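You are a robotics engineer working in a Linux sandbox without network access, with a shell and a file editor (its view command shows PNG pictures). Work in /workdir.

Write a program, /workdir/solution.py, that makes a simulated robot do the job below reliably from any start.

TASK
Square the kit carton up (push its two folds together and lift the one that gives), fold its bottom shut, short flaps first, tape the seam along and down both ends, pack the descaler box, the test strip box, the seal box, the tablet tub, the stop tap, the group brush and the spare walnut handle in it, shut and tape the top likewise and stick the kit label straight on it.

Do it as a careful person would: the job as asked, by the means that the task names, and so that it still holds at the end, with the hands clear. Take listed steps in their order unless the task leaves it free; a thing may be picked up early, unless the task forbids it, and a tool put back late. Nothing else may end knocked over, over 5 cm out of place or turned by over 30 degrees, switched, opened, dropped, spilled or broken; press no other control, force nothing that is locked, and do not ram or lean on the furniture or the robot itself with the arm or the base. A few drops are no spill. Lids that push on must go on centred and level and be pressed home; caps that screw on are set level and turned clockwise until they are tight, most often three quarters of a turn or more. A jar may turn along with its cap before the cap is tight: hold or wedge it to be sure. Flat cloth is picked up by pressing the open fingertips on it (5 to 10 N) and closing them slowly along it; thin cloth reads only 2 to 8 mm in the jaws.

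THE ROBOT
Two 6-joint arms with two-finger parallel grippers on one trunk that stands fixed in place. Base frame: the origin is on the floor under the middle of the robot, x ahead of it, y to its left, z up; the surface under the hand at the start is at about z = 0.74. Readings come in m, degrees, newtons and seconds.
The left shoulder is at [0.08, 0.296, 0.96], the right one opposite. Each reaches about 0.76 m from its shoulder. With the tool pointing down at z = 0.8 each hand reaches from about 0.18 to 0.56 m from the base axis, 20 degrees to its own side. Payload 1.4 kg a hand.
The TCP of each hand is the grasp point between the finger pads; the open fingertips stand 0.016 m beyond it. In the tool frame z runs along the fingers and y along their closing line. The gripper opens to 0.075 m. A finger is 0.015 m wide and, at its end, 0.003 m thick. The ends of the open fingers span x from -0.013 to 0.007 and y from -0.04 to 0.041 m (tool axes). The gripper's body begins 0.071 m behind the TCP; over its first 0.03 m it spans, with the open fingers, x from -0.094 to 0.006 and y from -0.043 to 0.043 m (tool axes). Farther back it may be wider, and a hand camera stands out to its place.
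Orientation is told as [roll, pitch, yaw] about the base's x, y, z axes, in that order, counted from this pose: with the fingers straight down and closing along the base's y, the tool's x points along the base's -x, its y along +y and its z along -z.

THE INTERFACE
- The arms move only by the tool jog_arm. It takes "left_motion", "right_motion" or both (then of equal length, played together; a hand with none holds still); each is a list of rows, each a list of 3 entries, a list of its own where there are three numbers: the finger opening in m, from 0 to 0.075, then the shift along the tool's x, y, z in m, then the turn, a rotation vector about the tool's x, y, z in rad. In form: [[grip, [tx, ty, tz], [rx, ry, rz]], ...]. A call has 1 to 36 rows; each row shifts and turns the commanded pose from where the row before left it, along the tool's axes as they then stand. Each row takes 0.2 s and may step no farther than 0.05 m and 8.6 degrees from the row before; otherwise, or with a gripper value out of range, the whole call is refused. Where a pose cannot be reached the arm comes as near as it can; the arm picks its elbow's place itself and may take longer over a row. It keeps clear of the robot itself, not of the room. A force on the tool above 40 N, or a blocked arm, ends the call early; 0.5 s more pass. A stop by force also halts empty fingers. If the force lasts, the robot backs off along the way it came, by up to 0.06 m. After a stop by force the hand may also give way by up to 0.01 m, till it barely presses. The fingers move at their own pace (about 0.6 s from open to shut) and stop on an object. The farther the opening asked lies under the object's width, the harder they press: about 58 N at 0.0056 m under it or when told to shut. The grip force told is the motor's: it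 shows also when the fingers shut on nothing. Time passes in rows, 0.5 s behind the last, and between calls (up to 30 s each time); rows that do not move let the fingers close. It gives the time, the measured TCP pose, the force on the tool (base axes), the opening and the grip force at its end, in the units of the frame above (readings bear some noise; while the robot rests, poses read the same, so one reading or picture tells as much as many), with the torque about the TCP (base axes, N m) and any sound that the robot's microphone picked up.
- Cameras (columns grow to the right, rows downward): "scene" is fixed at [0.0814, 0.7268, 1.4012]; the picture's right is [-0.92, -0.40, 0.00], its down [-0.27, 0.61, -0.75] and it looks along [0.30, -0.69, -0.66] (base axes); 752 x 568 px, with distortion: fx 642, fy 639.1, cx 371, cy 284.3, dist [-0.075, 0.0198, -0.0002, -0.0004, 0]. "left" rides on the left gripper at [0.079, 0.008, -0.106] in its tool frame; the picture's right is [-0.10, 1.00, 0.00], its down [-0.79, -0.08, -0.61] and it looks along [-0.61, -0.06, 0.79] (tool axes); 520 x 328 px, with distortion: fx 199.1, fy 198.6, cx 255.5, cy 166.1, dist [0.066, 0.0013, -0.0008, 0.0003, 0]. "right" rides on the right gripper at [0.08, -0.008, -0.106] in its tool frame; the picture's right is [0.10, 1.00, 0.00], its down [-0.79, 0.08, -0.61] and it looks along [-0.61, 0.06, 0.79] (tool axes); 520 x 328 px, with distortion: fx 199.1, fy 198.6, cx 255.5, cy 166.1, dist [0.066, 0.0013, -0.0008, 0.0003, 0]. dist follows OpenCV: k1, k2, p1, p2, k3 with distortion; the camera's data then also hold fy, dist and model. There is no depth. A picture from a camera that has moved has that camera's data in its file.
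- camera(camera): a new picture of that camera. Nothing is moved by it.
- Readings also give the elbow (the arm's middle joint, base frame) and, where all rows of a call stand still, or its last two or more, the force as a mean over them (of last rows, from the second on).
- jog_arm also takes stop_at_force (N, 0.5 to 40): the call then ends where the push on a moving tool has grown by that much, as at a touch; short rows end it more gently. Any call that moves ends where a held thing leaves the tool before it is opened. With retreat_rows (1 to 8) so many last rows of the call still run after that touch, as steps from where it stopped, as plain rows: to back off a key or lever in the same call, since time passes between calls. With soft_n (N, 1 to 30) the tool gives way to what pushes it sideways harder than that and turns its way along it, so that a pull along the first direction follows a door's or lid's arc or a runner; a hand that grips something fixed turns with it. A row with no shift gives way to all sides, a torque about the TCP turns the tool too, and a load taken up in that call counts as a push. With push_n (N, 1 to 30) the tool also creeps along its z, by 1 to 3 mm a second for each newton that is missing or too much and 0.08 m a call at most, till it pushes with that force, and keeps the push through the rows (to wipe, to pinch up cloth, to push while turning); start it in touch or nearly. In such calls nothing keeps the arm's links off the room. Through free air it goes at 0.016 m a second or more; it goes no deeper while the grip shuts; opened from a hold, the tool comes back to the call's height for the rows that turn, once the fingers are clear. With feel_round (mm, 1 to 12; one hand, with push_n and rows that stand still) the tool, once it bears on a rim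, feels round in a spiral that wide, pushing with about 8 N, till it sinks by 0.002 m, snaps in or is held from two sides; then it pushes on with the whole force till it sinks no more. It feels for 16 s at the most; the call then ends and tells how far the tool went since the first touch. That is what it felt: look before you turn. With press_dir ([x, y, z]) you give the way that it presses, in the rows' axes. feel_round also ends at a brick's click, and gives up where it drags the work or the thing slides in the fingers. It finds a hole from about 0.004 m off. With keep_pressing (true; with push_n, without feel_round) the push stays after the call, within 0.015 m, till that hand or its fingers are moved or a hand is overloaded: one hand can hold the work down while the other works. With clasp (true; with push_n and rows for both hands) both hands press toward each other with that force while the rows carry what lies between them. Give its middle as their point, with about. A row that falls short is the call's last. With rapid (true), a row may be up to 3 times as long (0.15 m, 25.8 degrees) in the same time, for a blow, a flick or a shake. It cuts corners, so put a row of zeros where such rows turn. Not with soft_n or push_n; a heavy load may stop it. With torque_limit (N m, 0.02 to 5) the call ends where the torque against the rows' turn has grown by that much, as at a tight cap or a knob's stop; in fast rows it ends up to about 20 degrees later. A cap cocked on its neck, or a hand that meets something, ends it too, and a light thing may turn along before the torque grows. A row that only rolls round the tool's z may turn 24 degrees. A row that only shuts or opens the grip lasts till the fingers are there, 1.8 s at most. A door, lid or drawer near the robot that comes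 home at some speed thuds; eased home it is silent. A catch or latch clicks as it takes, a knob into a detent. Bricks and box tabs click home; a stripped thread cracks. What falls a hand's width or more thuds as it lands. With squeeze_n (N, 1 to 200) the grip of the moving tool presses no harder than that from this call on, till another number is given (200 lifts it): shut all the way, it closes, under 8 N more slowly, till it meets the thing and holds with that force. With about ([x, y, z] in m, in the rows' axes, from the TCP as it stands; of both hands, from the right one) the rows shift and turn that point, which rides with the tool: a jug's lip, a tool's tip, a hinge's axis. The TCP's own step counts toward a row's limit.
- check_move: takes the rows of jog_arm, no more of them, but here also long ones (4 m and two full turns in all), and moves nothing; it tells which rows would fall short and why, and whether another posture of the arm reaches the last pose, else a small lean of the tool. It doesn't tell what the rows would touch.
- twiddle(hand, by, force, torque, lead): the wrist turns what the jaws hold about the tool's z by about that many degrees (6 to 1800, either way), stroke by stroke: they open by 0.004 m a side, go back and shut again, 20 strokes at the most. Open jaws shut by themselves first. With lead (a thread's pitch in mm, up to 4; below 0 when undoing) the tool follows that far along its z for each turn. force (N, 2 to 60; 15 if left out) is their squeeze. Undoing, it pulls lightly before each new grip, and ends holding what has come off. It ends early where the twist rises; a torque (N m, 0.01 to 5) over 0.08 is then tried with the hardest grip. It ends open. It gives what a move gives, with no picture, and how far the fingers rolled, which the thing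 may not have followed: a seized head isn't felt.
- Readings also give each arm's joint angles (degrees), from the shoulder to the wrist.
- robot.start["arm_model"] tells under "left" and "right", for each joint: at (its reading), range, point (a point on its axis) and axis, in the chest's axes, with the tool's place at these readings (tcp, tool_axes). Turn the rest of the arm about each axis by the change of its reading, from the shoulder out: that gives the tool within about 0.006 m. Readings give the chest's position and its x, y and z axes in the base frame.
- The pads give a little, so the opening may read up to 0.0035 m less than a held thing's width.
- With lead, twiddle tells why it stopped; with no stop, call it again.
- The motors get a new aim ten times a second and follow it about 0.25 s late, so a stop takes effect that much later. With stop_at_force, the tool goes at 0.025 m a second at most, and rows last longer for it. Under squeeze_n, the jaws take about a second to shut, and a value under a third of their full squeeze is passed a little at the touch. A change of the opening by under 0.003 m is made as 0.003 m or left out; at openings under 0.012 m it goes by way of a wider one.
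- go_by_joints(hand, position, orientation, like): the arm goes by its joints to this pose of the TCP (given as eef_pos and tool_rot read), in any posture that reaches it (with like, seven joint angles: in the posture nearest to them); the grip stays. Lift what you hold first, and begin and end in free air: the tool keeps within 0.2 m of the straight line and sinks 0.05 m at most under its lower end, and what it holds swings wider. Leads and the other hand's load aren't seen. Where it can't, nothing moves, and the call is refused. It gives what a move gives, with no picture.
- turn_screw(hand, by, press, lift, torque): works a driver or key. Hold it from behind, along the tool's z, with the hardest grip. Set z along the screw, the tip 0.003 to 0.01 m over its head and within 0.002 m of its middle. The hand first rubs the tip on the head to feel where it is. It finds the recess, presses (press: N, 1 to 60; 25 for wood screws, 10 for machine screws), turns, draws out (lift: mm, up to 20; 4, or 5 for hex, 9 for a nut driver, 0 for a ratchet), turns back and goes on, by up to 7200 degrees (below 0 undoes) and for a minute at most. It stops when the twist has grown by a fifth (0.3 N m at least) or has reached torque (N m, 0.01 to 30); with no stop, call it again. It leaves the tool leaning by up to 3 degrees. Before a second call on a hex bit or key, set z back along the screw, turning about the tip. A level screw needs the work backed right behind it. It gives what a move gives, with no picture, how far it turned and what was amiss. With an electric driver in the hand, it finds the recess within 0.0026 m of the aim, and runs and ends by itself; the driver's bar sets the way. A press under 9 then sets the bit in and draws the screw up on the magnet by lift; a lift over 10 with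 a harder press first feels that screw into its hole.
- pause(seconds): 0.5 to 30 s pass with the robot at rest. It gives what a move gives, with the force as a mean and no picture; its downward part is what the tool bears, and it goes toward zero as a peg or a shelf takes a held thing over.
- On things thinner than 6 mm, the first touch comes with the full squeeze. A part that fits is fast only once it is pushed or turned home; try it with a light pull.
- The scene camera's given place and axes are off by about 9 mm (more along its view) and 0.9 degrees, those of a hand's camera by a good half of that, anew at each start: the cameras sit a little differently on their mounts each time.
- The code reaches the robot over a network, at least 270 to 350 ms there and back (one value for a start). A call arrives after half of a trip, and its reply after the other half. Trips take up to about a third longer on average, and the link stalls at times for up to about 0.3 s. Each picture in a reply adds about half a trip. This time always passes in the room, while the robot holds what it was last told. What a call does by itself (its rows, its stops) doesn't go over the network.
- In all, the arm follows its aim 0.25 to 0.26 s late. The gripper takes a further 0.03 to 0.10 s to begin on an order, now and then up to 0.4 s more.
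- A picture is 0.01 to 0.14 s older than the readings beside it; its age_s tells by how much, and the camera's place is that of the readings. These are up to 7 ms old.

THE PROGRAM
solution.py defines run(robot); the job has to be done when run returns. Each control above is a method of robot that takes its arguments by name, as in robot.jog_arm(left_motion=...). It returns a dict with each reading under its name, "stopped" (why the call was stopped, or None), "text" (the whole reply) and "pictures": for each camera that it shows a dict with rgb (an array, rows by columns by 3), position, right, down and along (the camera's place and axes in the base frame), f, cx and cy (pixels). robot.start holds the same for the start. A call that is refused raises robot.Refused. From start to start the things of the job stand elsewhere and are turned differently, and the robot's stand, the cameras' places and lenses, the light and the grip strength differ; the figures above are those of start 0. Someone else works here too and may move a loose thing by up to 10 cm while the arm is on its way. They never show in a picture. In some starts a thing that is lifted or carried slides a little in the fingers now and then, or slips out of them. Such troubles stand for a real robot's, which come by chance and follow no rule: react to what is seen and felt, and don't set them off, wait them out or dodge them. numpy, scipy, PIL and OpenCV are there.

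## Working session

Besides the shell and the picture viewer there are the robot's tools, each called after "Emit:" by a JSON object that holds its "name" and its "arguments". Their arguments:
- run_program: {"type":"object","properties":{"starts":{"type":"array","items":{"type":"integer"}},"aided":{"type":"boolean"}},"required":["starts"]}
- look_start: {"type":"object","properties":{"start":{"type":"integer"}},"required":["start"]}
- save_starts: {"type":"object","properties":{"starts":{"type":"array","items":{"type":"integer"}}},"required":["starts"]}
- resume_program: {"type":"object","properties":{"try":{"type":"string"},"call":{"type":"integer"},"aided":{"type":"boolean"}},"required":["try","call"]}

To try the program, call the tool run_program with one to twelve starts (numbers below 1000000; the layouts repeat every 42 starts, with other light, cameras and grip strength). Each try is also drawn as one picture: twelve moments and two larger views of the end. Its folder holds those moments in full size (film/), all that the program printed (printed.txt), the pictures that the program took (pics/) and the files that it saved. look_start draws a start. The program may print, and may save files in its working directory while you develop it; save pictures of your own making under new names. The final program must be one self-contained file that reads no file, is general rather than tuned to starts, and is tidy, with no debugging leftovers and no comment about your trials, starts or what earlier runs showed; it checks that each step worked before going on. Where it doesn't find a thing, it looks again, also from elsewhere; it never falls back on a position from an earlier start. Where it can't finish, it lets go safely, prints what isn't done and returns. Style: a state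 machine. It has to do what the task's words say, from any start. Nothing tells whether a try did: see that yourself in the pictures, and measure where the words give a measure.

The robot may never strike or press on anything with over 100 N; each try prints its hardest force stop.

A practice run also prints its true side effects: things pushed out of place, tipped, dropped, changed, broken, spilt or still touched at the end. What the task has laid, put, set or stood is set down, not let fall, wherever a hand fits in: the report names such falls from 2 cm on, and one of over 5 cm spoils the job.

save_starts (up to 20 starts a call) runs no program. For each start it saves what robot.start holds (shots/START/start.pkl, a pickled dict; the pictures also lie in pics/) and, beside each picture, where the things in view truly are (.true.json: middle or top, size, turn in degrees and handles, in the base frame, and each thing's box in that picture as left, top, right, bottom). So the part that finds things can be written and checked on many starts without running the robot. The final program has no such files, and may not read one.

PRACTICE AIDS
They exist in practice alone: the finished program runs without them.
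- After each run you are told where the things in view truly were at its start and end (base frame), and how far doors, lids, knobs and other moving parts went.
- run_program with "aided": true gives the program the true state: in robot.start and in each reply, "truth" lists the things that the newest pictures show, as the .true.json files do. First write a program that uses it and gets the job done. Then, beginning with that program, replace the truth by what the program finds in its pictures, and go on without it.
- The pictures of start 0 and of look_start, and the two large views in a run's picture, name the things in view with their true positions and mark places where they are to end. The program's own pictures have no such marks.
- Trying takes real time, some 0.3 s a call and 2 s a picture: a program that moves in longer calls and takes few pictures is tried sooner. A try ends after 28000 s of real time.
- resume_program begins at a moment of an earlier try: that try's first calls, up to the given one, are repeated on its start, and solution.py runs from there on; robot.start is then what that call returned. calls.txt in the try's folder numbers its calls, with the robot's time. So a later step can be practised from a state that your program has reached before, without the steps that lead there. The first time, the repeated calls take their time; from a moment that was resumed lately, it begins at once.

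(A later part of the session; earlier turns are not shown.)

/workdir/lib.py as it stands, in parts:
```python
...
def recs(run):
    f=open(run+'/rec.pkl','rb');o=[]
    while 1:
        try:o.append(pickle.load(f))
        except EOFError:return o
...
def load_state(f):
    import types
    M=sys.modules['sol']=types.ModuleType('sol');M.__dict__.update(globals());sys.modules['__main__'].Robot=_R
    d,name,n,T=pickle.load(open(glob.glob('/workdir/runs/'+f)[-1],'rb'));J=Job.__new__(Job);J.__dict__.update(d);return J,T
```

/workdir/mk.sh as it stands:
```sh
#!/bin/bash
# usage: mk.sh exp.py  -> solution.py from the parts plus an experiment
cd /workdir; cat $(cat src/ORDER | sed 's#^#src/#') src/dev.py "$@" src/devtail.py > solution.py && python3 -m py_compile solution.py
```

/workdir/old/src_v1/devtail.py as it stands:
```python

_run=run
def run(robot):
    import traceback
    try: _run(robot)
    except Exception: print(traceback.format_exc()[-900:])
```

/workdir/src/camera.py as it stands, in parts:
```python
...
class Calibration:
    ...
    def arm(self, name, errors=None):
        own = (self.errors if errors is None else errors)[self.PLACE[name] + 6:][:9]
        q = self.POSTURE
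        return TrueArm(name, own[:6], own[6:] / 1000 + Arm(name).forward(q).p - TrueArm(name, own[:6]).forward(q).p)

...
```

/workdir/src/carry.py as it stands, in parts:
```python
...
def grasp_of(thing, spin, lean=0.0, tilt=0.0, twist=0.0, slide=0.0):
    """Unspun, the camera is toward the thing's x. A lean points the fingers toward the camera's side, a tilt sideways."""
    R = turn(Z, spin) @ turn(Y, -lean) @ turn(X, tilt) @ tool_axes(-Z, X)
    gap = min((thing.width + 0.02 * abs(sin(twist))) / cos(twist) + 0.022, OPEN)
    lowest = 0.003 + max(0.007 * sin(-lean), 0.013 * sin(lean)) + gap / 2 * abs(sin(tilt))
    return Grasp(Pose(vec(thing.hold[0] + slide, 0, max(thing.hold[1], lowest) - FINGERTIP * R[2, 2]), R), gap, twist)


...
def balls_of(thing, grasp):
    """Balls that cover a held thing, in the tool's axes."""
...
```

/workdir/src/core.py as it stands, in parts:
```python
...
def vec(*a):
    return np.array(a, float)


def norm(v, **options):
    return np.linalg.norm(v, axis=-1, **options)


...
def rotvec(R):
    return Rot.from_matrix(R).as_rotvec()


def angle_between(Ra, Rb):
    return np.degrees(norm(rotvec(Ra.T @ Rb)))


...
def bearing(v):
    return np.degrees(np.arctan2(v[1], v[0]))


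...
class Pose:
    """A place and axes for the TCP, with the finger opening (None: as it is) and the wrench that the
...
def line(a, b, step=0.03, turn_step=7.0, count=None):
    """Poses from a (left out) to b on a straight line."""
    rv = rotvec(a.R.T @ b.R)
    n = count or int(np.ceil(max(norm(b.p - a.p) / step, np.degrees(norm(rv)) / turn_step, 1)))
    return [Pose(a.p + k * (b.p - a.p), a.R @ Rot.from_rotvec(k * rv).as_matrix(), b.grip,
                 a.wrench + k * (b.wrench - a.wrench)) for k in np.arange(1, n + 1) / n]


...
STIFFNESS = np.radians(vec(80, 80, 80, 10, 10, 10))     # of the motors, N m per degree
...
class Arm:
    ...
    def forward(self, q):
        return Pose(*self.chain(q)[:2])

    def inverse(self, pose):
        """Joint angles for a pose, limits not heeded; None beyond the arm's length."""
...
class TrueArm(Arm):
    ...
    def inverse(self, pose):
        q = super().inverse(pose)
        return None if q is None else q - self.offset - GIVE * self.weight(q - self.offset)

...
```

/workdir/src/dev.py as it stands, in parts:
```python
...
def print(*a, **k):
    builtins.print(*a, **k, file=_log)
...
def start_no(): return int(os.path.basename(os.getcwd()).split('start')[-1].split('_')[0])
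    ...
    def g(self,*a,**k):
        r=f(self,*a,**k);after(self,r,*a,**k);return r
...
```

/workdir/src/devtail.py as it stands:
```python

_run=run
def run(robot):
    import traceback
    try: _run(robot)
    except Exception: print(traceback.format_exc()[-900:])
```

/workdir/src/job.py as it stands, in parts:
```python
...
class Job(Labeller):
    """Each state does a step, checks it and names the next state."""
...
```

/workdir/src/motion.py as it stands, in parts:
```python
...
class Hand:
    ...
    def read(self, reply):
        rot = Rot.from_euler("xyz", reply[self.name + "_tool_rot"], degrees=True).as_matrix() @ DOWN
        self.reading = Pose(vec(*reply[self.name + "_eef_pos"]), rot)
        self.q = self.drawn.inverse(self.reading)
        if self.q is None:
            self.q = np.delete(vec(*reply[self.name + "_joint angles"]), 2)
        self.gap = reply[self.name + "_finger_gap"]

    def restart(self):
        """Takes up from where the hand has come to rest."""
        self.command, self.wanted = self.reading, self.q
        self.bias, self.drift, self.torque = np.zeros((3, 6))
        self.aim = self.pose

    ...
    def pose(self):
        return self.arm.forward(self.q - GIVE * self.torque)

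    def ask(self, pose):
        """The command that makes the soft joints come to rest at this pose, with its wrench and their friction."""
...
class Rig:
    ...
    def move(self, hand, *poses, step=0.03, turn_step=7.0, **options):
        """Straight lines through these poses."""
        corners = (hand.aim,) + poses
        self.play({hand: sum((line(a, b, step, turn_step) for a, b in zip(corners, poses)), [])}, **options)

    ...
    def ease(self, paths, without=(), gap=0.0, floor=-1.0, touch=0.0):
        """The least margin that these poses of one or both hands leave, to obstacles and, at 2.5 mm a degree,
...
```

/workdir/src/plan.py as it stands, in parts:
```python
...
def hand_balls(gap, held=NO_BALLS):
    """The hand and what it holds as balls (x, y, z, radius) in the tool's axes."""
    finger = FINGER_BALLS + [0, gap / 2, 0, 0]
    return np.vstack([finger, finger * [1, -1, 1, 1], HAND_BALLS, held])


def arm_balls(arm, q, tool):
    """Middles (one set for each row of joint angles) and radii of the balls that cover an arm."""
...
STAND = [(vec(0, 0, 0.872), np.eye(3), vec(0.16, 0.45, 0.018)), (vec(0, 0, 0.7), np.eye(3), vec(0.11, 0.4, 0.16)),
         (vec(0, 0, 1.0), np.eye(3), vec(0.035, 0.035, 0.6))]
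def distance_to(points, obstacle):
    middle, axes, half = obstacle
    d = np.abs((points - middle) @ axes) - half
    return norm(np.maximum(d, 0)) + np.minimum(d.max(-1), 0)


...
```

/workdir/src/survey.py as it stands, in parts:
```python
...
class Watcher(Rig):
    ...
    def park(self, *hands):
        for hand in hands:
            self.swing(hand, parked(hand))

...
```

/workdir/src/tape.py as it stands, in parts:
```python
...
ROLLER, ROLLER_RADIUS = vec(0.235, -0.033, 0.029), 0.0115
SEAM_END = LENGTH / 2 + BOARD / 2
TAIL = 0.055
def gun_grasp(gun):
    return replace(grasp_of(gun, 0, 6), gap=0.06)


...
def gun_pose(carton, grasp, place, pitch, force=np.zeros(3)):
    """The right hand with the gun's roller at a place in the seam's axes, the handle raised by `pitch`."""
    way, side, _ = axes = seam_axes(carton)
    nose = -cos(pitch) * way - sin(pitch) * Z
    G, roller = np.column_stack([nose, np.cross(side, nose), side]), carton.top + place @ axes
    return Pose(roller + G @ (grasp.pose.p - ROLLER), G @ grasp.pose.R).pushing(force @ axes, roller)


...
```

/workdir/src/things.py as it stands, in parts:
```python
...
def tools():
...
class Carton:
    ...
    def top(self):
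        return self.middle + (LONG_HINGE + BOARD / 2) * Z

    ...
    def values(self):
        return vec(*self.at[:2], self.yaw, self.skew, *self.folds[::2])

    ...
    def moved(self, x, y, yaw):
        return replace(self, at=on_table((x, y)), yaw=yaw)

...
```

```bash
cd /workdir && cat > tmp/ts2.py <<'E'
exec(open('/workdir/lib.py').read())
for st in ('083_start6/state_438*','083_start9/state_857*'):
  J,T=load_state(st);h=J.right
  wall, grasp = SEAM_END + ROLLER_RADIUS, gun_grasp(J.gun);h.held=balls_of(J.gun,grasp)
  print(J.carton.values[:3],J.carton.top[2])
  for x,y,yaw in ((.43,0,-35),(.43,-.05,-45)):
    c=J.carton.moved(x,y,yaw)
    for a,u,p in ((-wall-.04,-.04,106),(wall-.02,.012,34),(wall,-TAIL,32),(wall,-TAIL,42),(wall+.02,-TAIL,62)):
        P=gun_pose(c,grasp,vec(a,0,u),p);q=h.arm.inverse(P)
        m,rad=arm_balls(h.arm,q,hand_balls(0.02,h.held));D=np.array([distance_to(m[0],b)-rad for b in STAND]);i=np.unravel_index(D.argmin(),D.shape)
        print(x,y,yaw,p,P.p.round(3),P.R[:,2].round(2),round(D.min()*1000),tuple(map(int,i)),m[0][i[1]].round(3),q.round())
E
python3 tmp/ts2.py; for s in 0 1 3 9; do grep -E "press_long |SEE.*f47/47|tape |meet" runs/083_start$s/log.txt | cut -c1-130; done
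```

```text
[  0.456  -0.025 -29.39 ] 0.93
0.43 0 -35 106 [ 0.648 -0.147  1.083] [ 0.55  0.83 -0.1 ] 86 (0, 0) [ 0.11  -0.296  1.021] [ 1. 46. 55.  4. 34. 11.]
0.43 0 -35 34 [0.212 0.159 1.087] [ 0.64  0.76 -0.06] -11 (2, 7) [ 0.069 -0.017  1.126] [ 82.   6. 121. -28. 122. -51.]
0.43 0 -35 32 [0.192 0.173 1.014] [ 0.64  0.76 -0.06] -27 (2, 7) [ 0.053 -0.003  1.052] [ 86.  18. 126. -45. 126. -53.]
0.43 0 -35 42 [0.214 0.158 1.04 ] [ 0.63  0.77 -0.07] -6 (2, 7) [ 0.074 -0.021  1.087] [ 81.  10. 126. -37. 121. -43.]
0.43 0 -35 62 [0.25  0.132 1.076] [ 0.61  0.79 -0.09] 34 (2, 7) [ 0.112 -0.053  1.137] [ 72.  -0. 125. -24. 109. -23.]
0.43 -0.05 -45 106 [ 0.62  -0.232  1.083] [ 0.68  0.72 -0.1 ] 98 (0, 0) [ 0.096 -0.305  1.033] [-7. 33. 78. -5. 36. 11.]
0.43 -0.05 -45 34 [0.243 0.144 1.087] [ 0.76  0.64 -0.06] 2 (2, 7) [ 0.082 -0.007  1.127] [ 80.   9. 118. -27. 130. -50.]
0.43 -0.05 -45 32 [0.226 0.162 1.014] [ 0.77  0.64 -0.06] -18 (2, 6) [ 0.062 -0.037  1.093] [ 84.  21. 122. -43. 133. -52.]
0.43 -0.05 -45 42 [0.244 0.143 1.04 ] [ 0.76  0.65 -0.07] 5 (2, 6) [ 0.076 -0.064  1.122] [ 79.  12. 124. -35. 128. -42.]
0.43 -0.05 -45 62 [0.276 0.111 1.076] [ 0.74  0.67 -0.09] 40 (2, 7) [ 0.118 -0.052  1.138] [ 71.   1. 124. -23. 118. -22.]
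[  0.471  -0.045 -37.19 ] 0.8460000000000001
0.43 0 -35 106 [ 0.648 -0.147  0.999] [ 0.55  0.83 -0.1 ] 81 (0, 0) [ 0.12  -0.303  1.016] [  2.  47.  73. -16.  36.   5.]
0.43 0 -35 34 [0.212 0.159 1.003] [ 0.64  0.76 -0.06] -9 (2, 7) [ 0.071 -0.018  1.042] [ 84.  18. 128. -48. 125. -57.]
0.43 0 -35 32 [0.192 0.173 0.93 ] [ 0.64  0.76 -0.06] -27 (2, 6) [ 0.053 -0.037  1.021] [ 88.  34. 127. -64. 128. -59.]
0.43 0 -35 42 [0.214 0.158 0.956] [ 0.63  0.77 -0.07] -4 (2, 7) [ 0.076 -0.021  1.003] [ 83.  25. 131. -57. 123. -49.]
0.43 0 -35 62 [0.25  0.132 0.992] [ 0.61  0.79 -0.09] 36 (2, 7) [ 0.114 -0.054  1.053] [ 74.  11. 134. -46. 112. -29.]
0.43 -0.05 -45 106 [ 0.62  -0.232  0.999] [ 0.68  0.72 -0.1 ] 91 (0, 0) [ 0.108 -0.312  1.026] [ -6.  36.  92. -25.  38.   6.]
0.43 -0.05 -45 34 [0.243 0.144 1.003] [ 0.76  0.64 -0.06] 1 (2, 6) [ 0.077 -0.054  1.085] [ 82.  20. 125. -47. 133. -56.]
0.43 -0.05 -45 32 [0.226 0.162 0.93 ] [ 0.77  0.64 -0.06] -14 (2, 6) [ 0.066 -0.025  1.021] [ 85.  36. 123. -61. 136. -58.]
0.43 -0.05 -45 42 [0.244 0.143 0.956] [ 0.76  0.65 -0.07] 4 (2, 6) [ 0.081 -0.051  1.053] [ 81.  26. 128. -55. 131. -48.]
0.43 -0.05 -45 62 [0.276 0.111 0.992] [ 0.74  0.67 -0.09] 42 (2, 7) [ 0.12  -0.052  1.054] [ 73.  12. 133. -45. 121. -28.]
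104 conf tape gun True q0.65 -3,1,1
!! ["left hand out of reach, approached as far as the arm can: row 9 (row 9: the arm would meet the robot's body; short by 0.01 m 
!! ["left hand out of reach, approached as far as the arm can: row 3 (row 3: the arm would meet the robot's body; short by 0.007 m
!! ["left hand out of reach, approached as far as the arm can: row 9 (row 9: the arm would meet the robot's body; short by 0.011 m
!! ["left hand out of reach, approached as far as the arm can: row 4 (row 4: the arm would meet the robot's body; short by 0.008 m
562 1002s press_long  y-30 t90 th=90 bb=45 fb=46 lb=87 rb=90 
568 SEE q0.95 n3 469 -22 y-31 s90 f47/47 err [-2  5  1] max 7 y-30 t90 th=90 bb=45 fb=46 lb=87 rb=90 
572 conf tape gun False q0.83 -2,3,0
576 spot tape gun True q0.78 0,5,1
589 spot tape gun True q0.74 -2,3,0
592 conf tape gun False q0.82 -2,3,0
596 spot tape gun True q0.78 0,4,1
686 tape True ['TTTTTTTTTTTTTTTTTTTTTTT', 'TTTT', 'TTTT'] y-30 t90 th=90 bb=90 fb=90 lb=90 rb=90 
988 1789s press_long  y-35 t90 th=90 bb=90 bt=45 ft=47 lt=88 rb=90 rt=88 
994 SEE q0.91 n3 473 0 y-34 s90 f47/47 err [-1  4  1] max 5 y-35 t90 th=90 bt=45 ft=47 lt=88 rb=90 rt=88 
998 conf tape gun False q0.82 -1,7,0
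1002 spot tape gun True q0.76 -1,3,1
1093 tape False ['....................TTT', 'TTTT', 'TTTT'] y-35 t90 th=90 bt=90 ft=90 lt=90 rt=90 
1098 conf tape gun False q0.80 -4,3,-0
1102 spot tape gun True q0.76 -2,2,1
1193 tape True ['TTTTTTTTTTTTTTTTTTTTTTT', 'TTTT', 'TTTT'] y-35 t90 th=89 bt=90 ft=90 lt=90 rt=90 
to do ['square the carton', 'pack the items', 'stick the label straight on', 'put the tape gun back']
104 conf tape gun True q0.70 -11,1,0
507 905s press_long  y-26 t90 th=89 bb=47 fb=46 lb=88 rb=88 
513 SEE q0.94 n3 464 15 y-27 s90 f47/47 err [-1  1  1] max 4 y-26 t90 th=89 bb=47 fb=46 lb=88 
517 conf tape gun False q0.78 -9,-3,1
521 spot tape gun True q0.76 -3,2,2
613 tape True ['TTTTTTTTTTTTTTTTTTTTTTT', 'TTTT', 'TTTT'] y-26 t90 th=89 bb=90 fb=90 lb=90 rb=90 
924 1674s press_long  y-35 t90 th=89 bt=46 ft=48 lt=88 rb=90 rt=88 
930 SEE q0.90 n3 470 -1 y-35 s90 f47/47 err [-1  0  1] max 4 y-35 t90 th=89 bt=46 ft=48 lt=88 rb=90 rt=88 
934 conf tape gun False q0.82 -6,1,0
938 spot tape gun True q0.75 -2,2,1
1030 tape True ['TTTTTTTTTTTTTTTTTTTTTTT', 'TTTT', 'TTTT'] y-34 t90 th=89 bt=90 ft=90 lt=90 rt=90 
to do ['square the carton', 'pack the items', 'stick the label straight on', 'put the tape gun back']
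104 conf tape gun True q0.61 -2,1,2
!! ["left hand out of reach, approached as far as the arm can: row 9 (row 9: the arm would meet the robot's body; short by 0.004 m
461 820s press_long  y-28 t90 th=88 bb=48 fb=46 lb=88 rb=89 
467 SEE q0.93 n3 470 -2 y-29 s90 f47/47 err [-1  0  1] max 3 y-28 t90 th=88 bb=48 fb=46 lb=88 rb=89 
471 conf tape gun False q0.81 -3,1,1
475 spot tape gun True q0.62 -1,3,0
567 tape False ['...............TTTTTTTT', 'TTTT', 'TTTT'] y-28 t90 th=88 bb=90 fb=90 lb=90 rb=90 
571 conf tape gun False q0.81 -5,3,-1
575 spot tape gun True q0.64 -0,3,-0
665 tape True ['TTTTTTTTTTTTTTTTTTTTTTT', 'TTTT', 'TTTT'] y-28 t90 th=88 bb=90 fb=90 lb=90 rb=90 
1002 1791s press_long  y-36 t90 th=89 bt=46 ft=48 lt=88 rb=90 rt=88 
1008 SEE q0.90 n3 469 -39 y-36 s90 f47/47 err [-1  1  1] max 4 y-36 t90 th=89 bt=46 ft=48 lt=88 rb=90 rt=88 
1012 conf tape gun True q0.82 -6,-5,-0
1112 tape False ['.......................', 'TTTT', 'TTTT'] y-40 t90 th=89 bt=57 ft=46 lt=88 rb=90 rt=88 
1116 conf tape gun False q0.62 -16,-3,-1
1120 spot tape gun True q0.62 -2,3,-1
1123 conf tape gun False q0.83 -2,3,-1
1127 spot tape gun True q0.62 -1,4,-0
!! ['right hand out of reach, approached as far as the arm can: row 1 (row 1: the arm would meet the other arm; short by 0.009 m a
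!! ['right hand out of reach, approached as far as the arm can: row 1 (row 1: the arm would meet the other arm; short by 0.04 m an
!! ['right hand out of reach, approached as far as the arm can: row 1 (row 1: the arm would meet the other arm; short by 0.033 m a
!! ['right hand out of reach, approached as far as the arm can: row 1 (row 1: the arm would meet the other arm; short by 0.041 m a
!! ['right hand out of reach, approached as far as the arm can: row 1 (row 1: the arm would meet the other arm; short by 0.042 m a
!! ['right hand out of reach, approached as far as the arm can: row 1 (row 1: the arm would meet the other arm; short by 0.043 m a
!! ['right hand out of reach, approached as far as the arm can: row 1 (row 1: the arm would meet the other arm; short by 0.047 m a
!! ['right hand out of reach, approached as far as the arm can: row 1 (row 1: the arm would meet the other arm; short by 0.048 m a
!! ['right hand out of reach, approached as far as the arm can: row 1 (row 1: the arm would meet the other arm; short by 0.036 m a
!! ['right hand out of reach, approached as far as the arm can: row 1 (row 1: the arm would meet the other arm; short by 0.039 m a
!! ['right hand out of reach, approached as far as the arm can: row 1 (row 1: the arm would meet the other arm; short by 0.039 m a
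!! ['right hand out of reach, approached as far as the arm can: row 1 (row 1: the arm would meet the other arm; short by 0.041 m a
!! ['right hand out of reach, approached as far as the arm can: row 1 (row 1: the arm would meet the other arm; short by 0.042 m a
!! ['right hand out of reach, approached as far as the arm can: row 1 (row 1: the arm would meet the other arm; short by 0.041 m a
!! ['right hand out of reach, approached as far as the arm can: row 1 (row 1: the arm would meet the other arm; short by 0.043 m a
!! ['right hand out of reach, approached as far as the arm can: row 1 (row 1: the arm would meet the other arm; short by 0.043 m a
!! ['right hand out of reach, approached as far as the arm can: row 1 (row 1: the arm would meet the other arm; short by 0.041 m a
!! ['right hand out of reach, approached as far as the arm can: row 1 (row 1: the arm would meet the other arm; short by 0.046 m a
!! ['right hand out of reach, approached as far as the arm can: row 1 (row 1: the arm would meet the other arm; short by 0.04 m an
!! ['right hand out of reach, approached as far as the arm can: row 1 (row 1: the arm would meet the other arm; short by 0.022 m a
!! ['right hand out of reach, approached as far as the arm can: row 1 (row 1: the arm would meet the other arm; short by 0.025 m a
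!! ['right hand out of reach, approached as far as the arm can: row 1 (row 1: the arm would meet the other arm; short by 0.029 m a
!! ['right hand out of reach, approached as far as the arm can: row 1 (row 1: the arm would meet the other arm; short by 0.033 m a
!! ['right hand out of reach, approached as far as the arm can: row 1 (row 1: the arm would meet the other arm; short by 0.034 m a
!! ['right hand out of reach, approached as far as the arm can: row 1 (row 1: the arm would meet the other arm; short by 0.036 m a
!! ['right hand out of reach, approached as far as the arm can: row 1 (row 1: the arm would meet the other arm; short by 0.043 m a
!! ['right hand out of reach, approached as far as the arm can: row 1 (row 1: the arm would meet the other arm; short by 0.036 m a
!! ['right hand out of reach, approached as far as the arm can: row 1 (row 1: the arm would meet the other arm; short by 0.036 m a
!! ['right hand out of reach, approached as far as the arm can: row 1 (row 1: the arm would meet the other arm; short by 0.02 m an
!! ['right hand out of reach, approached as far as the arm can: row 1 (row 1: the arm would meet the other arm; short by 0.025 m a
!! ['left hand out of reach, approached as far as the arm can: row 1 (row 1: the arm would meet the other arm; short by 0.018 m an
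!! ['right hand out of reach, approached as far as the arm can: row 1 (row 1: the arm would meet the other arm; short by 0.034 m a
!! ['left hand out of reach, approached as far as the arm can: row 1 (row 1: the arm would meet the other arm; short by 0.019 m an
!! ['right hand out of reach, approached as far as the arm can: row 3 (row 3: the arm would meet the other arm; short by 0.01 m an
1230 tape False ['T.TTTTTT...............', 'TTTT', 'TTTT'] y-39 t90 th=89 bt=58 ft=75 lt=89 rt=89 
1234 conf tape gun False q0.40 -35,-14,5
1238 spot tape gun True q0.47 0,4,1
1241 conf tape gun True q0.86 -6,-4,-1
1253 spot tape gun True q0.62 -0,4,0
1256 conf tape gun True q0.86 -7,-4,-2
1268 spot tape gun True q0.61 -1,4,0
1271 conf tape gun True q0.85 -7,-4,-1
1283 spot tape gun True q0.61 -1,4,0
1286 conf tape gun True q0.84 -7,-4,-1
1298 spot tape gun True q0.61 -1,4,0
1301 conf tape gun True q0.85 -7,-4,-1
1313 spot tape gun True q0.62 -1,5,0
1316 conf tape gun True q0.86 -7,-4,-1
1328 spot tape gun True q0.62 -1,5,0
1331 conf tape gun True q0.85 -6,-4,-1
1343 spot tape gun True q0.62 -0,5,1
1346 conf tape gun True q0.85 -7,-4,-1
1358 spot tape gun True q0.62 -1,4,-0
1361 conf tape gun True q0.85 -6,-4,-0
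1373 spot tape gun True q0.62 -1,4,0
1376 conf tape gun True q0.85 -6,-4,-1
1388 spot tape gun True q0.62 -0,4,-0
1391 conf tape gun True q0.85 -6,-5,-1
1403 spot tape gun True q0.62 0,4,0
1406 conf tape gun True q0.84 -6,-5,-1
1418 spot tape gun True q0.62 -1,3,0
to do ['square the carton', 'pack the items', 'tape the top', 'stick the label straight on', 'put the tape gun back']
104 conf tape gun True q0.71 -3,0,0
417 725s press_long  y-30 t90 th=89 bb=48 fb=46 lb=89 rb=88 
423 SEE q0.94 n3 471 -31 y-31 s90 f47/47 err [-1  0  1] max 3 y-30 t90 th=89 bb=48 fb=46 lb=89 rb=88 
427 conf tape gun False q0.72 -2,-2,1
431 spot tape gun True q0.55 2,-4,-1
526 tape True ['TTTTTTTTTTTTTTTTTTTTTTT', 'TTTT', 'TTTT'] y-30 t90 th=89 bb=90 fb=90 lb=90 rb=90 
851 1497s press_long  y-37 t90 th=89 bb=90 bt=46 ft=48 lt=88 rb=90 rt=88 
857 SEE q0.90 n3 471 -45 y-37 s90 f47/47 err [-1 -2  1] max 4 y-37 t90 th=89 bb=90 bt=46 ft=48 lt=88 rb=90 rt=88 
861 conf tape gun False q0.75 -2,0,-1
865 spot tape gun True q0.53 4,-4,-1
959 tape True ['TTTTTTTTTTTTTTTTTTTTTTT', 'TTTT', 'TTTT'] y-37 t90 th=89 bb=90 bt=90 ft=90 lt=90 rt=90 
to do ['square the carton', 'pack the items', 'stick the label straight on', 'put the tape gun back']
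```

```bash
cd /workdir && f(){ awk -v a=$2 -v b=$3 '$1>=a&&$1<=b' runs/083_start$1/stroke.txt | sed 's/ g22//'; echo; }; f 0 1011 1052; f 3 482 525
```

```text
1015 [-158 -55] a106 H0 V0 at -156 3 -61 true -159 -11 -55 C -3 3 -1 
1016 [-158 -55] a106 H0 V0 at -159 1 -56 true -162 -13 -48 C -3 3 -1 
1017 [-138 -55] a106 H0 V0 at -138 1 -55 true -140 -13 -49 C -3 3 -1 
1018 [-134 -55] a106 H3 V0 at -136 1 -54 true -137 -12 -48 C -3 3 -1 
1020 [-134 -55] a106 H7 V0 at -137 -2 -56 true -138 -12 -48 C -3 3 -1 
1021 [-137 -49] a106 H7 V0 at -137 0 -50 true -137 -11 -44 C -3 3 -1 
1022 [-137 -43] a106 H7 V0 at -137 -0 -47 true -138 -12 -41 C -3 3 -1 
1023 [-137 -37] a106 H7 V0 at -138 0 -36 true -138 -12 -30 C -3 3 -1 
1024 [-137 -31] a106 H7 V0 at -138 0 -32 true -138 -12 -26 C -3 3 -1 rip
1025 [-137 -25] a106 H7 V0 at -138 0 -24 true -138 -12 -18 C -3 3 -1 rip
1026 [-137 -18] a106 H5 V0 at -137 0 -16 true -138 -11 -9 C -3 3 -1 
1027 [-137 -12] a106 H3 V0 at -135 2 -12 true -136 -10 -5 C -3 3 -1 
1028 [-137 -6] a106 H2 V0 at -132 2 -5 true -136 -10 0 C -3 3 -1 
1029 [-137 -0] a106 H2 V0 at -121 -4 4 true -122 -15 11 C -3 3 -1 
1031 [-117 8] a102 H1 V1 at -103 2 6 true -106 -12 11 C -3 3 -1 
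1032 [-117 8] a102 H1 V1 at -108 1 5 true -108 -14 11 C -3 3 -1 
1033 [-117 8] a102 H1 V1 at -115 0 5 true -115 -15 11 C -3 3 -1 
1034 [-117 8] a100 H2 V4 at -112 1 6 true -113 -12 11 C -3 3 -1 
1035 [-117 8] a100 H2 V8 at -114 3 5 true -114 -10 10 C -3 3 -1 rip
1036 [-109 8] a98 H2 V9 at -112 1 5 true -113 -11 11 C -3 3 -1 
1037 [-97 8] a94 H2 V10 at -103 -2 6 true -105 -14 10 C -3 3 -1 
1040 [-80 5] a87 H2 V7 at -75 -5 5 true -74 -17 11 C -3 3 -1 
1041 [-62 5] a81 H2 V7 at -64 -3 6 true -63 -15 11 C -3 3 -1 
1042 [-45 6] a76 H2 V7 at -47 -3 7 true -45 -14 11 C -3 3 -1 
1043 [-27 7] a70 H2 V7 at -27 -2 7 true -27 -13 10 C -3 3 -1 
1044 [-10 7] a65 H2 V7 at -11 -3 7 true -10 -14 10 C -3 3 -1 snap
1045 [8 7] a60 H2 V7 at 5 -2 8 true 6 -14 11 C -3 3 -1 
1046 [25 8] a54 H2 V7 at 26 -1 8 true 27 -13 10 C -3 3 -1 
1047 [43 8] a49 H2 V7 at 42 -1 8 true 46 -14 9 C -3 3 -1 
1048 [60 8] a43 H2 V7 at 59 -2 9 true 60 -14 11 C -3 3 -1 
1049 [78 9] a38 H2 V7 at 77 -1 9 true 80 -14 10 C -3 3 -1 
1050 [95 9] a34 H2 V7 at 95 -1 10 true 99 -15 9 C -3 3 -1 
1051 [101 10] a34 H2 V7 at 101 -1 10 true 103 -15 10 C -3 3 -1 
1052 [107 10] a34 H2 V7 at 108 -1 10 true 111 -15 11 C -3 3 -1 

488 [-158 -55] a106 H0 V0 at -153 1 -62 true -148 -13 -60 C -1 -2 -1 
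489 [-158 -55] a106 H0 V0 at -163 -7 -55 true -162 -21 -49 C -1 -2 -1 
490 [-138 -55] a106 H0 V0 at -151 0 -47 true -136 -6 -64 C -1 -2 -1 
491 [-134 -55] a106 H3 V0 at -144 3 -60 true -137 -7 -70 C -1 -2 -1 
493 [-134 -55] a106 H7 V0 at -135 3 -52 true -136 -12 -46 C -1 -2 -1 rip
494 [-135 -49] a106 H7 V0 at -135 3 -52 true -137 -13 -47 C -1 -2 -1 
495 [-135 -43] a106 H7 V0 at -136 2 -44 true -138 -14 -40 C -1 -2 -1 rip
496 [-135 -37] a106 H7 V0 at -136 0 -37 true -136 -14 -33 C -1 -2 -1 
497 [-135 -31] a106 H7 V0 at -137 -0 -34 true -137 -14 -30 C -1 -2 -1 
498 [-135 -25] a106 H7 V0 at -134 1 -35 true -136 -14 -25 C -1 -2 -1 
499 [-135 -18] a106 H5 V0 at -142 -7 -13 true -138 -16 -20 C -1 -2 -1 rip
500 [-135 -12] a106 H3 V0 at -134 -5 2 true -131 -18 5 C -1 -2 -1 
501 [-135 -6] a106 H2 V0 at -127 4 -4 true -128 -12 7 C 0 -1 -1 rip
503 [-115 8] a102 H1 V1 at -145 -9 42 true -128 -11 6 C -0 -0 -1 
504 [-115 8] a102 H1 V1 at -134 -2 23 true -129 -10 6 C 0 -1 -1 
505 [-115 8] a102 H1 V1 at -86 2 8 true -89 -15 11 C -0 -0 -1 
506 [-115 8] a102 H1 V1 at -84 12 7 true -84 -7 11 C -0 -0 -1 
507 [-115 8] a102 H1 V1 at -102 5 3 true -102 -13 13 C -0 -0 -1 
508 [-115 8] a100 H2 V4 at -103 3 8 true -101 -12 12 C -0 -0 -1 
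509 [-115 8] a100 H2 V8 at -98 7 -5 true -101 -12 12 C -0 -0 -1 
510 [-107 8] a98 H2 V9 at -107 -3 12 true -101 -14 11 C -0 -0 -1 
511 [-95 8] a94 H2 V10 at -109 -8 25 true -99 -15 11 C 0 -1 -1 
514 [-78 7] a87 H2 V7 at -74 -2 8 true -71 -16 11 C -1 -2 -1 rip
515 [-60 8] a81 H2 V7 at -60 -2 9 true -58 -14 11 C -1 -2 -1 rip
516 [-43 9] a76 H2 V7 at -50 -2 9 true -47 -15 12 C -1 -2 -1 
517 [-26 9] a70 H2 V7 at -32 -1 10 true -29 -15 11 C -1 -2 -1 
518 [-9 10] a65 H2 V7 at -11 -1 10 true -9 -15 11 C -1 -2 -1 
519 [9 10] a60 H2 V7 at 5 -1 11 true 8 -16 11 C -1 -2 -1 
520 [26 11] a54 H2 V7 at 26 -3 11 true 29 -16 11 C -1 -2 -1 
521 [43 11] a49 H2 V7 at 44 -1 12 true 46 -15 11 C -1 -2 -1 
522 [60 12] a43 H2 V7 at 63 -1 12 true 66 -14 11 C -1 -2 -1 snap
523 [78 12] a38 H2 V7 at 74 -2 12 true 76 -14 10 C -1 -2 -1 
524 [95 12] a34 H2 V7 at 94 -1 13 true 94 -14 11 C -1 -2 -1 
525 [101 13] a34 H2 V7 at 99 -1 12 true 101 -16 11 C -1 -2 -1 
```

```bash
cd /workdir && cat > tmp/gd.py <<'E'
exec(open('/workdir/lib.py').read())
G=grasp_of(tools()[0],0,6).pose
for s,ns in eval(sys.argv[1]):
    R={r['n']:r for r in recs('runs/'+s)};print(s)
    for n in ns:
        r=R[n];T={t['name']:t for t in r.get('truth',[])};g=T.get('blue tape gun')
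        if not g or not g.get('handles'): continue
        p,Rm=r['state']['right'][:2];loc=lambda x:(G.p+G.R@Rm.T@(vec(*x)-p))*1000
        h,c=loc(g['handles'][0]),loc(g['centre']);d=c-h
        print('  ',n,'handle',h.round().astype(int),'centre',c.round().astype(int),'droop %.1f swing %.1f'%(np.degrees(np.arcsin(-d[2]/norm(d))),bearing(d)-10.7),'g',round(r['right_finger_gap']*1000,1),round(r['right_gripper_force']))
E
python3 tmp/gd.py "[('083_start0',[1006,1007,1008,1009,1010,1011,1013,1016,1030,1045,1060,1073]),('083_start3',[478,479,480,481,482,485,488,490,503,520]),('083_start1',[524,525,526,527,533,560]),('083_start9',[434,435,436,437,445,470]),('083_start2',[410,411,412,413,420,445]),('083_start6',[450,451,452,453,457,466])]"
```

```text
083_start0
   1006 handle [ -1  -4 -15] centre [ 93  10 -15] droop 0.1 swing -1.9 g 60.1 0
   1007 handle [  1  -3 -14] centre [ 95  12 -15] droop 0.1 swing -1.8 g 60.1 0
   1008 handle [-1 -1 23] centre [93 14 23] droop 0.1 swing -1.9 g 60.1 0
   1009 handle [-2 -3 23] centre [92 14 23] droop 0.1 swing -0.7 g 22.0 58
   1010 handle [-1 -2 23] centre [93 15 23] droop 0.2 swing -0.5 g 21.8 58
   1011 handle [ 0 -1 23] centre [93 16 21] droop 0.8 swing -0.5 g 21.8 58
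   1013 handle [-9 -1 25] centre [85 17 21] droop 2.3 swing 0.2 g 21.8 58
   1016 handle [-9 -3 24] centre [84 16 20] droop 2.4 swing 1.0 g 21.8 58
   1030 handle [-7 -4 25] centre [86 16 21] droop 2.0 swing 1.2 g 21.8 58
   1045 handle [-3 -1 23] centre [90 17 21] droop 1.8 swing 0.2 g 21.8 58
   1060 handle [-6 -3 23] centre [88 16 19] droop 2.2 swing 1.0 g 21.8 58
   1073 handle [-2 -2 22] centre [91 16 20] droop 1.6 swing 0.2 g 21.8 59
083_start3
   478 handle [  2  -4 -15] centre [ 94  13 -14] droop -0.2 swing -0.5 g 60.1 0
   479 handle [ 1 -4 27] centre [94 13 28] droop -0.2 swing -0.4 g 60.1 0
   480 handle [ 0 -2 28] centre [95 15 29] droop -0.3 swing -0.5 g 21.8 54
   481 handle [ 1 -2 29] centre [94 15 29] droop 0.0 swing -0.5 g 21.8 54
   482 handle [ 2 -2 29] centre [96 16 28] droop 0.6 swing 0.1 g 21.8 54
   485 handle [-3 -9 32] centre [90 10 25] droop 4.4 swing 1.2 g 21.8 54
   488 handle [ 0 -5 33] centre [93 12 26] droop 4.5 swing -0.1 g 21.8 54
   490 handle [22 -3 36] centre [115  12  30] droop 3.2 swing -1.8 g 21.8 54
   503 handle [40  1 35] centre [134  13  33] droop 1.3 swing -3.6 g 21.8 54
   520 handle [-1 -1 29] centre [93 16 23] droop 3.5 swing -0.4 g 21.8 54
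083_start1
   524 handle [ 1 -3 29] centre [95 12 29] droop 0.0 swing -1.6 g 59.8 0
   525 handle [ 1 -3 30] centre [94 13 30] droop 0.0 swing -0.8 g 21.7 53
   526 handle [ 1 -3 30] centre [95 14 29] droop 0.5 swing -0.6 g 21.7 54
   527 handle [ 3 -3 30] centre [96 15 30] droop -0.1 swing -0.2 g 21.7 53
   533 handle [-6 -7 34] centre [88 10 31] droop 2.1 swing -0.4 g 21.7 53
   560 handle [-5 -4 35] centre [89 14 32] droop 1.6 swing -0.2 g 21.7 53
083_start9
   434 handle [ 2  4 28] centre [95 23 28] droop -0.0 swing 1.1 g 59.5 0
   435 handle [ 2  1 30] centre [95 19 30] droop 0.2 swing 0.0 g 21.8 52
   436 handle [ 2  2 31] centre [96 19 32] droop -0.7 swing -0.1 g 21.8 52
   437 handle [ 4  2 30] centre [98 21 31] droop -0.1 swing 0.3 g 21.8 52
   445 handle [21 -2 31] centre [115  14  33] droop -1.3 swing -0.9 g 21.9 52
   470 handle [ 0 -2 25] centre [92 16 25] droop -0.2 swing 0.5 g 21.8 52
083_start2
   410 handle [-2 -3 28] centre [92 12 27] droop 0.2 swing -1.8 g 60.1 0
   411 handle [-3  0 29] centre [91 14 29] droop 0.2 swing -1.9 g 21.8 54
   412 handle [-2  0 29] centre [92 15 29] droop 0.1 swing -1.1 g 21.8 54
   413 handle [-1  1 29] centre [94 17 28] droop 0.5 swing -0.7 g 21.8 54
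   420 handle [-6 -3 30] centre [87 15 27] droop 1.7 swing 0.3 g 21.8 54
   445 handle [-4 -3 27] centre [89 14 25] droop 1.6 swing -0.0 g 21.8 54
083_start6
   450 handle [-2 -5 29] centre [92 10 29] droop 0.2 swing -1.5 g 59.8 0
   451 handle [-2  0 31] centre [92 15 30] droop 0.8 swing -1.3 g 21.8 58
   452 handle [ 0  1 31] centre [93 16 31] droop 0.1 swing -1.5 g 21.8 58
   453 handle [ 0  1 31] centre [95 17 31] droop 0.0 swing -1.3 g 21.8 58
   457 handle [  8 -27  47] centre [101  -9  44] droop 1.9 swing -0.1 g 21.8 57
   466 handle [-6 -4 31] centre [88 15 29] droop 1.6 swing 0.5 g 21.8 58
```

```bash
cd /workdir && python3 - <<'E'
exec(open('/workdir/lib.py').read())
J,T=load_state('083_start3/state_482*');h=J.right
R={r['n']:r for r in recs('runs/083_start3')}
for n in (480,488,489,490,491,493,499,503,504,505,520):
    r=R[n];h.read(r);qr=np.delete(vec(*r['right_joint angles']),2);F=h.drawn.forward(qr);qi=h.drawn.inverse(h.reading)
    print(n,qr,None if qi is None else (qi-qr).round(1),((F.p-h.reading.p)*1000).round(1),round(angle_between(F.R,h.reading.R),1),r['right_contact_force'],r['state']['right'][4].round(1))
E
```

```text
480 [-49.1  64.8  55.3  62.1  83.9  88.6] [ 0.  -0.1  0.   0.   0.  -0. ] [-0.   0.2 -0.6] 0.1 [0.2, -1.1, 2.0] [0. 0. 0. 0. 0. 0.]
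488 [ 3.4 61.9 30.4  9.7 31.7  5.5] [ 0.  -0.3  0.7 -0.3  0.   0.1] [ 0.5 -0.1  0.2] 0.1 [8.7, -0.5, -1.9] [ 0.  -2.5 -1.6 -0.6 -0.1  0.1]
489 [ 3.4 64.  25.8  9.8 32.3  6.5] [-0.  -0.1  0.1 -0.1 -0.   0. ] [ 0.   0.3 -0.6] 0.1 [-4.3, -0.3, -3.9] [ 0.  -2.5 -1.6 -0.6 -0.1  0.1]
490 [ 4.  54.3 41.   5.  32.2  3.6] [ 0.1  0.  -0.   0.  -0.  -0. ] [ 0.1 -0.7  0.5] 0.1 [9.4, -0.4, -1.9] [ 0.  -2.5 -1.6 -0.6 -0.1  0.1]
491 [ 4.4 50.5 50.7  0.  32.9  3.7] [ 0.  -0.   0.1 -0.1 -0.1  0. ] [ 0.2 -0.6  0. ] 0.1 [-5.0, -3.5, -6.5] [ 1.4 -2.2 -1.   0.1 -0.6  0.8]
493 [ 4.8 52.9 44.1  6.3 31.4  4.9] [-0.   0.1 -0.   0.  -0.1  0. ] [ 0.1 -0.1  0.3] 0.1 [-3.3, -3.8, -6.7] [ 3.3 -1.9 -0.2  1.  -1.4  1.7]
499 [ 4.8 57.2 28.5 14.7 32.9  6.6] [ 0.1 -0.   0.1 -0.1  0.  -0.1] [ 0.1 -0.5  0.2] 0.1 [-4.2, -4.3, -7.2] [ 2.5 -2.3 -0.8  0.5 -1.   1.3]
503 [ 6.1 43.2 42.6  8.1 34.7  0.7] [ 0.  -0.1  0.3 -0.1  0.1  0. ] [ 0.2 -0.1  0.4] 0.1 [0.6, -1.9, -0.7] [ 0.5 -1.8 -1.1 -0.3 -0.2  0.2]
504 [ 6.6 38.3 53.9  3.9 37.1  0.2] [-0.  -0.   0.1 -0.1 -0.   0. ] [-0.   0.   0.6] 0.0 [5.6, -1.5, -0.4] [ 0.5 -1.8 -1.1 -0.3 -0.2  0.2]
505 [ 8.6 36.2 59.5  5.1 36.3  2.1] [ 0.1  0.   0.1 -0.1  0.1  0. ] [-0.2 -0.4  0.4] 0.1 [1.8, -0.3, -2.4] [ 0.5 -1.7 -1.1 -0.3 -0.2  0.2]
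520 [ 46.4  -5.7 118.  -15.   76.5 -37.1] [0.1 0.  0.  0.  0.  0. ] [ 0.3 -0.2  0.3] 0.0 [1.5, -0.4, 2.9] [ 0.9  1.5  1.7  0.9 -0.4  1. ]
```

```bash
cd /workdir && python3 - <<'E'
exec(open('/workdir/lib.py').read())
R={r['n']:r for r in recs('runs/083_start3')}
for n in (488,489,490,491,492,493,498,499,500,501,502,503,504,505,506):
    r=R[n];T={t['name']:t for t in r.get('truth',[])};g=T.get('blue tape gun',{})
    print(n,r['time_s'],r['right_eef_pos'],r['state']['right'][0].round(3),'aim',r['state']['right'][2].round(3),g.get('handles'),np.delete(vec(*r['right_joint angles']),2)[1:4])
E
```

```text
488 877.2 [0.6953, -0.1184, 1.0586] [ 0.686 -0.12   1.059] aim [ 0.689 -0.118  1.068] [[0.683, -0.129, 1.084]] [61.9 30.4  9.7]
489 878.5 [0.7017, -0.1189, 1.0676] [ 0.692 -0.12   1.068] aim [ 0.692 -0.119  1.072] [[0.687, -0.129, 1.099]] [64.  25.8  9.8]
490 879.7 [0.6823, -0.1135, 1.0788] [ 0.673 -0.115  1.08 ] aim [ 0.671 -0.112  1.072] [[0.665, -0.124, 1.083]] [54.3 41.   5. ]
491 881.0 [0.6733, -0.1109, 1.0646] [ 0.666 -0.113  1.066] aim [ 0.66  -0.105  1.068] [[0.663, -0.122, 1.079]] [50.5 50.7  0. ]
492 882.0 [0.6705, -0.1087, 1.057] [ 0.663 -0.111  1.059] aim [ 0.66  -0.105  1.068] [[0.663, -0.119, 1.089]] [50.5 51.4  1.1]
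493 883.2 [0.67, -0.1045, 1.0697] [ 0.666 -0.108  1.072] aim [ 0.663 -0.106  1.071] [[0.665, -0.116, 1.103]] [52.9 44.1  6.3]
498 888.4 [0.6767, -0.1032, 1.0847] [ 0.673 -0.106  1.086] aim [ 0.669 -0.105  1.104] [[0.669, -0.115, 1.123]] [61.1 24.  20.1]
499 889.6 [0.6772, -0.105, 1.1091] [ 0.672 -0.108  1.111] aim [ 0.67  -0.104  1.116] [[0.666, -0.117, 1.129]] [57.2 28.5 14.7]
500 890.7 [0.6711, -0.1036, 1.1244] [ 0.665 -0.106  1.126] aim [ 0.668 -0.108  1.119] [[0.659, -0.114, 1.154]] [56.6 26.2 17.1]
501 891.9 [0.67, -0.1068, 1.1155] [ 0.663 -0.109  1.117] aim [ 0.666 -0.11   1.117] [[0.659, -0.117, 1.154]] [58.6 23.2 20.6]
502 893.0 [0.67, -0.1071, 1.1247] [ 0.663 -0.109  1.126] aim [ 0.666 -0.11   1.117] [[0.657, -0.118, 1.154]] [58.2 22.9 19.7]
503 894.6 [0.6475, -0.0995, 1.1745] [ 0.639 -0.101  1.178] aim [ 0.638 -0.092  1.136] [[0.634, -0.109, 1.162]] [43.2 42.6  8.1]
504 895.8 [0.6402, -0.0995, 1.1549] [ 0.632 -0.101  1.159] aim [ 0.62  -0.088  1.136] [[0.628, -0.108, 1.164]] [38.3 53.9  3.9]
505 896.9 [0.6191, -0.0788, 1.1327] [ 0.611 -0.08   1.137] aim [ 0.609 -0.083  1.136] [[0.61, -0.086, 1.166]] [36.2 59.5  5.1]
506 898.1 [0.6249, -0.0843, 1.1283] [ 0.617 -0.085  1.131] aim [ 0.625 -0.09   1.136] [[0.616, -0.089, 1.162]] [40.6 51.6 11.9]
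```

```bash
cd /workdir && ls runs/083_start2/film; python3 -c "
import cv2,glob
f=sorted(glob.glob('runs/083_start2/film/*.png'));print(cv2.imread(f[-2]).shape)
import numpy as np
cv2.imwrite('tmp/e.png',np.hstack([cv2.imread(x) for x in f[-3:-1]]))"
```

```text
00_0s.png
01_47s.png
02_82s.png
03_135s.png
04_210s.png
05_329s.png
06_405s.png
07_562s.png
08_625s.png
09_691s.png
10_782s.png
11_886s.png
(400, 640, 3)
```

View /workdir/tmp/e.png

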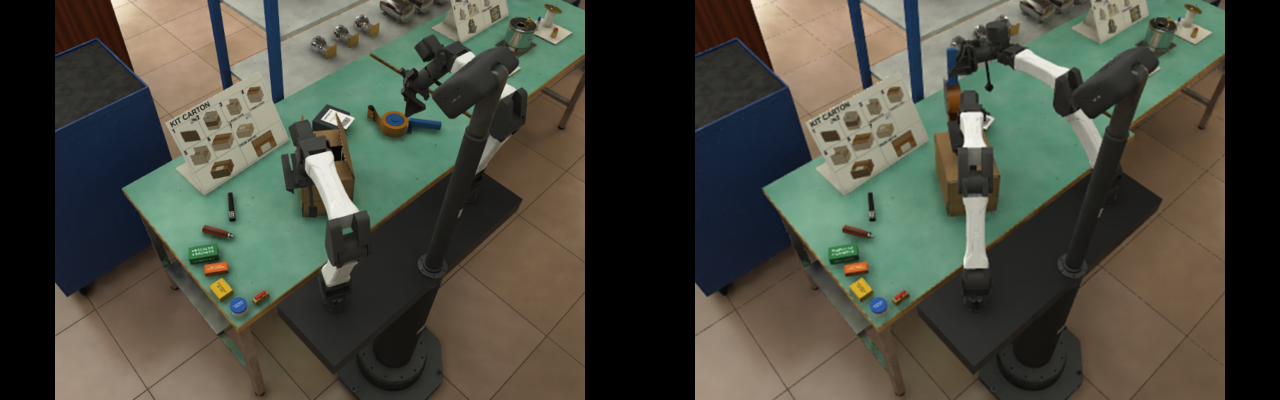

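```bash
cd /workdir && cat > exp/h1.py <<'E'
def load(robot,run,call):
    import glob
    job=Job(robot);d,name,NCALL[0],T=pickle.load(open(glob.glob('/workdir/runs/%s_start%d/state_%d_*.pkl'%(run,start_no(),call))[-1],'rb'));job.__dict__.update(d)
    for h in job.hands.values(): h.read(robot.start);h.restart()
    return job
def run(robot):
    job=load(robot,'083',413);R=job.right;c=job.carton;g=R.holds[1]
    rec={}
    f=open('/workdir/runs/083_start2/rec.pkl','rb')
    while 1:
        r=pickle.load(f)
        if r['n']==475: break
    for h in job.hands.values():
        L=r['state'][h.name];h.aim=Pose(L[2],L[3])
    R.ask(R.aim);R.command=R.drawn.forward(R.q+R.torque/STIFFNESS);job.left.grip=0.03
    goal=gun_pose(c,g,vec(0.157,0,0.06),60)
    for P in line(R.aim,goal,0.015,4):
        try: job.move(R,P,carrying=True)
        except Trouble as e: print(e,job.reply['text'][:300])
        print(R.q.round(),((R.pose.p-R.aim.p)*1000).round(),job.reply['right_contact_force'],job.reply['right_wrist_torque'])
    job.park(job.left)
    wall=SEAM_END+ROLLER_RADIUS
    for x,y,yaw in product((.39,.41,.43,.45),(-.05,0),(-35,-45)):
        out=[]
        for p in (32,40):
            P=gun_pose(c.moved(x,y,yaw),g,vec(wall,0,-TAIL),p,vec(-7,0,-2));keep=(R.aim,R.wanted,R.torque,R.drift)
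            C=R.ask(P);R.aim,R.wanted,R.torque,R.drift=keep
            row=[0.0,(R.command.R.T@(C.p-R.command.p)).tolist(),rotvec(R.command.R.T@C.R).tolist()]
            t=robot.check_move(right_motion=[row])['text'];m=re.search(r'short by ([\d.]+)',t)
            q=R.drawn.inverse(C);mm,rad=arm_balls(R.drawn,q,hand_balls(.02))
            out.append(f"p{p} ease {job.ease({R:[P]},['carton'])*1000:.0f} cmd {min((distance_to(mm[0],b)-rad).min() for b in STAND)*1000:.0f} short {m.group(1) if m else '-'} {'body' if 'body' in t else ''}")
        print(x,y,yaw,*out,sep=' | ')
    print(t[:400])
E
./mk.sh exp/h1.py
```

```text
(no output)
```

Emit:
{"name": "resume_program", "arguments": {"try": "083_start2", "call": 475, "aided": true}}

```text
start 2: the program ran to its end; ended at 870 s after 42 calls; force stops 0; side effects: wk gun is still touched; picture: runs/084_start2/film.png
truly, at the start (base frame, m): kit carton middle [0.34, -0.031, 0.742], turned -90.0 degrees; descaler box middle [0.311, 0.195, 0.757], turned 155.0 degrees; kit carton inside top [0.295, -0.031, 0.828], turned -90.0 degrees; test strip box middle [0.421, 0.201, 0.751], turned 107.0 degrees; seal box middle [0.432, 0.316, 0.753], turned 41.0 degrees; tablet tub middle [0.289, 0.373, 0.759], turned 86.0 degrees; stop tap middle [0.501, 0.217, 0.758], turned -58.0 degrees; group brush middle [0.625, 0.282, 0.755], turned 149.0 degrees; spare walnut handle middle [0.651, 0.053, 0.754], turned 77.0 degrees; kit label middle [0.664, -0.272, 0.815], turned -71.0 degrees; kit carton back wall middle [0.341, -0.201, 0.752], turned to 178.0 degrees (shut 90.0, open 0.0); kit carton back bottom flap middle [0.247, -0.202, 0.752], turned to 0.0 degrees (shut 90.0, open 0.0); kit carton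 left wall middle [0.34, 0.004, 0.749], turned to 2.0 degrees (shut 90.0, open 0.0); kit carton front bottom flap middle [0.246, -0.032, 0.742], turned to 0.0 degrees (shut 90.0, open 0.0); kit carton back top flap middle [0.435, -0.2, 0.752], turned to 0.0 degrees (shut 90.0, open 0.0); kit carton left bottom flap middle [0.25, 0.003, 0.749], turned to 0.0 degrees (shut 90.0, open 0.0)
truly, at the end (base frame, m): kit carton middle [0.425, -0.105, 0.876], turned -29.0 degrees; descaler box middle [0.514, 0.471, 0.757], turned -120.0 degrees; kit carton inside top [0.467, -0.029, 0.921], turned -29.0 degrees; test strip box middle [0.441, 0.471, 0.751], turned -121.0 degrees; seal box middle [0.365, 0.503, 0.753], turned -1.0 degrees; tablet tub middle [0.275, 0.498, 0.76], turned -95.0 degrees; stop tap middle [0.26, 0.426, 0.758], turned 90.0 degrees; group brush middle [0.625, 0.282, 0.755], turned 149.0 degrees; spare walnut handle middle [0.556, 0.383, 0.754], turned -149.0 degrees; kit label middle [0.664, -0.272, 0.815], turned -71.0 degrees; blue tape gun middle [0.303, 0.074, 1.136], turned -28.0 degrees; kit carton left bottom flap middle [0.401, 0.007, 0.923], turned to 90.0 degrees (shut 90.0, open 0.0); kit carton left wall middle [0.364, 0.029, 0.876], turned to 87.8 degrees (shut 90.0, open 0.0); kit carton front bottom flap middle [0.446, -0.067, 0.927], turned to 90.2 degrees (shut 90.0, open 0.0); kit carton back bottom flap middle [0.494, 0.006, 0.927], turned to 90.3 degrees (shut 90.0, open 0.0); kit carton back wall middle [0.515, 0.044, 0.876], turned to 92.2 degrees (shut 90.0, open 0.0)
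truly, parts that move: kit carton back wall turns from 90 (shut) to 0 (open) degrees: 178 at the start, 45 to 178 on the way, 92.2 at the end; kit carton back bottom flap turns from 90 (shut) to 0 (open) degrees: 0 at the start, 0 to 90.3 on the way, 90.3 at the end; kit carton left wall turns from 90 (shut) to 0 (open) degrees: 2 at the start, 2 to 135 on the way, 87.8 at the end; kit carton front bottom flap turns from 90 (shut) to 0 (open) degrees: 0 at the start, 0 to 90.3 on the way, 90.2 at the end; kit carton back top flap turns from 90 (shut) to 0 (open) degrees: 0 at the start, -0.2 to 2.3 on the way, -0.1 at the end; kit carton left bottom flap turns from 90 (shut) to 0 (open) degrees: 0 at the start, -0.4 to 155.1 on the way, 90 at the end; kit carton left top flap turns from 90 (shut) to 0 (open) degrees: 0 at the start, 0 to 3.1 on the way, 1.1 at the end; kit carton front top flap turns from 90 (shut) to 0 (open) degrees: 0 at the start, -0.1 to 10.3 on the way, 1.2 at the end
```

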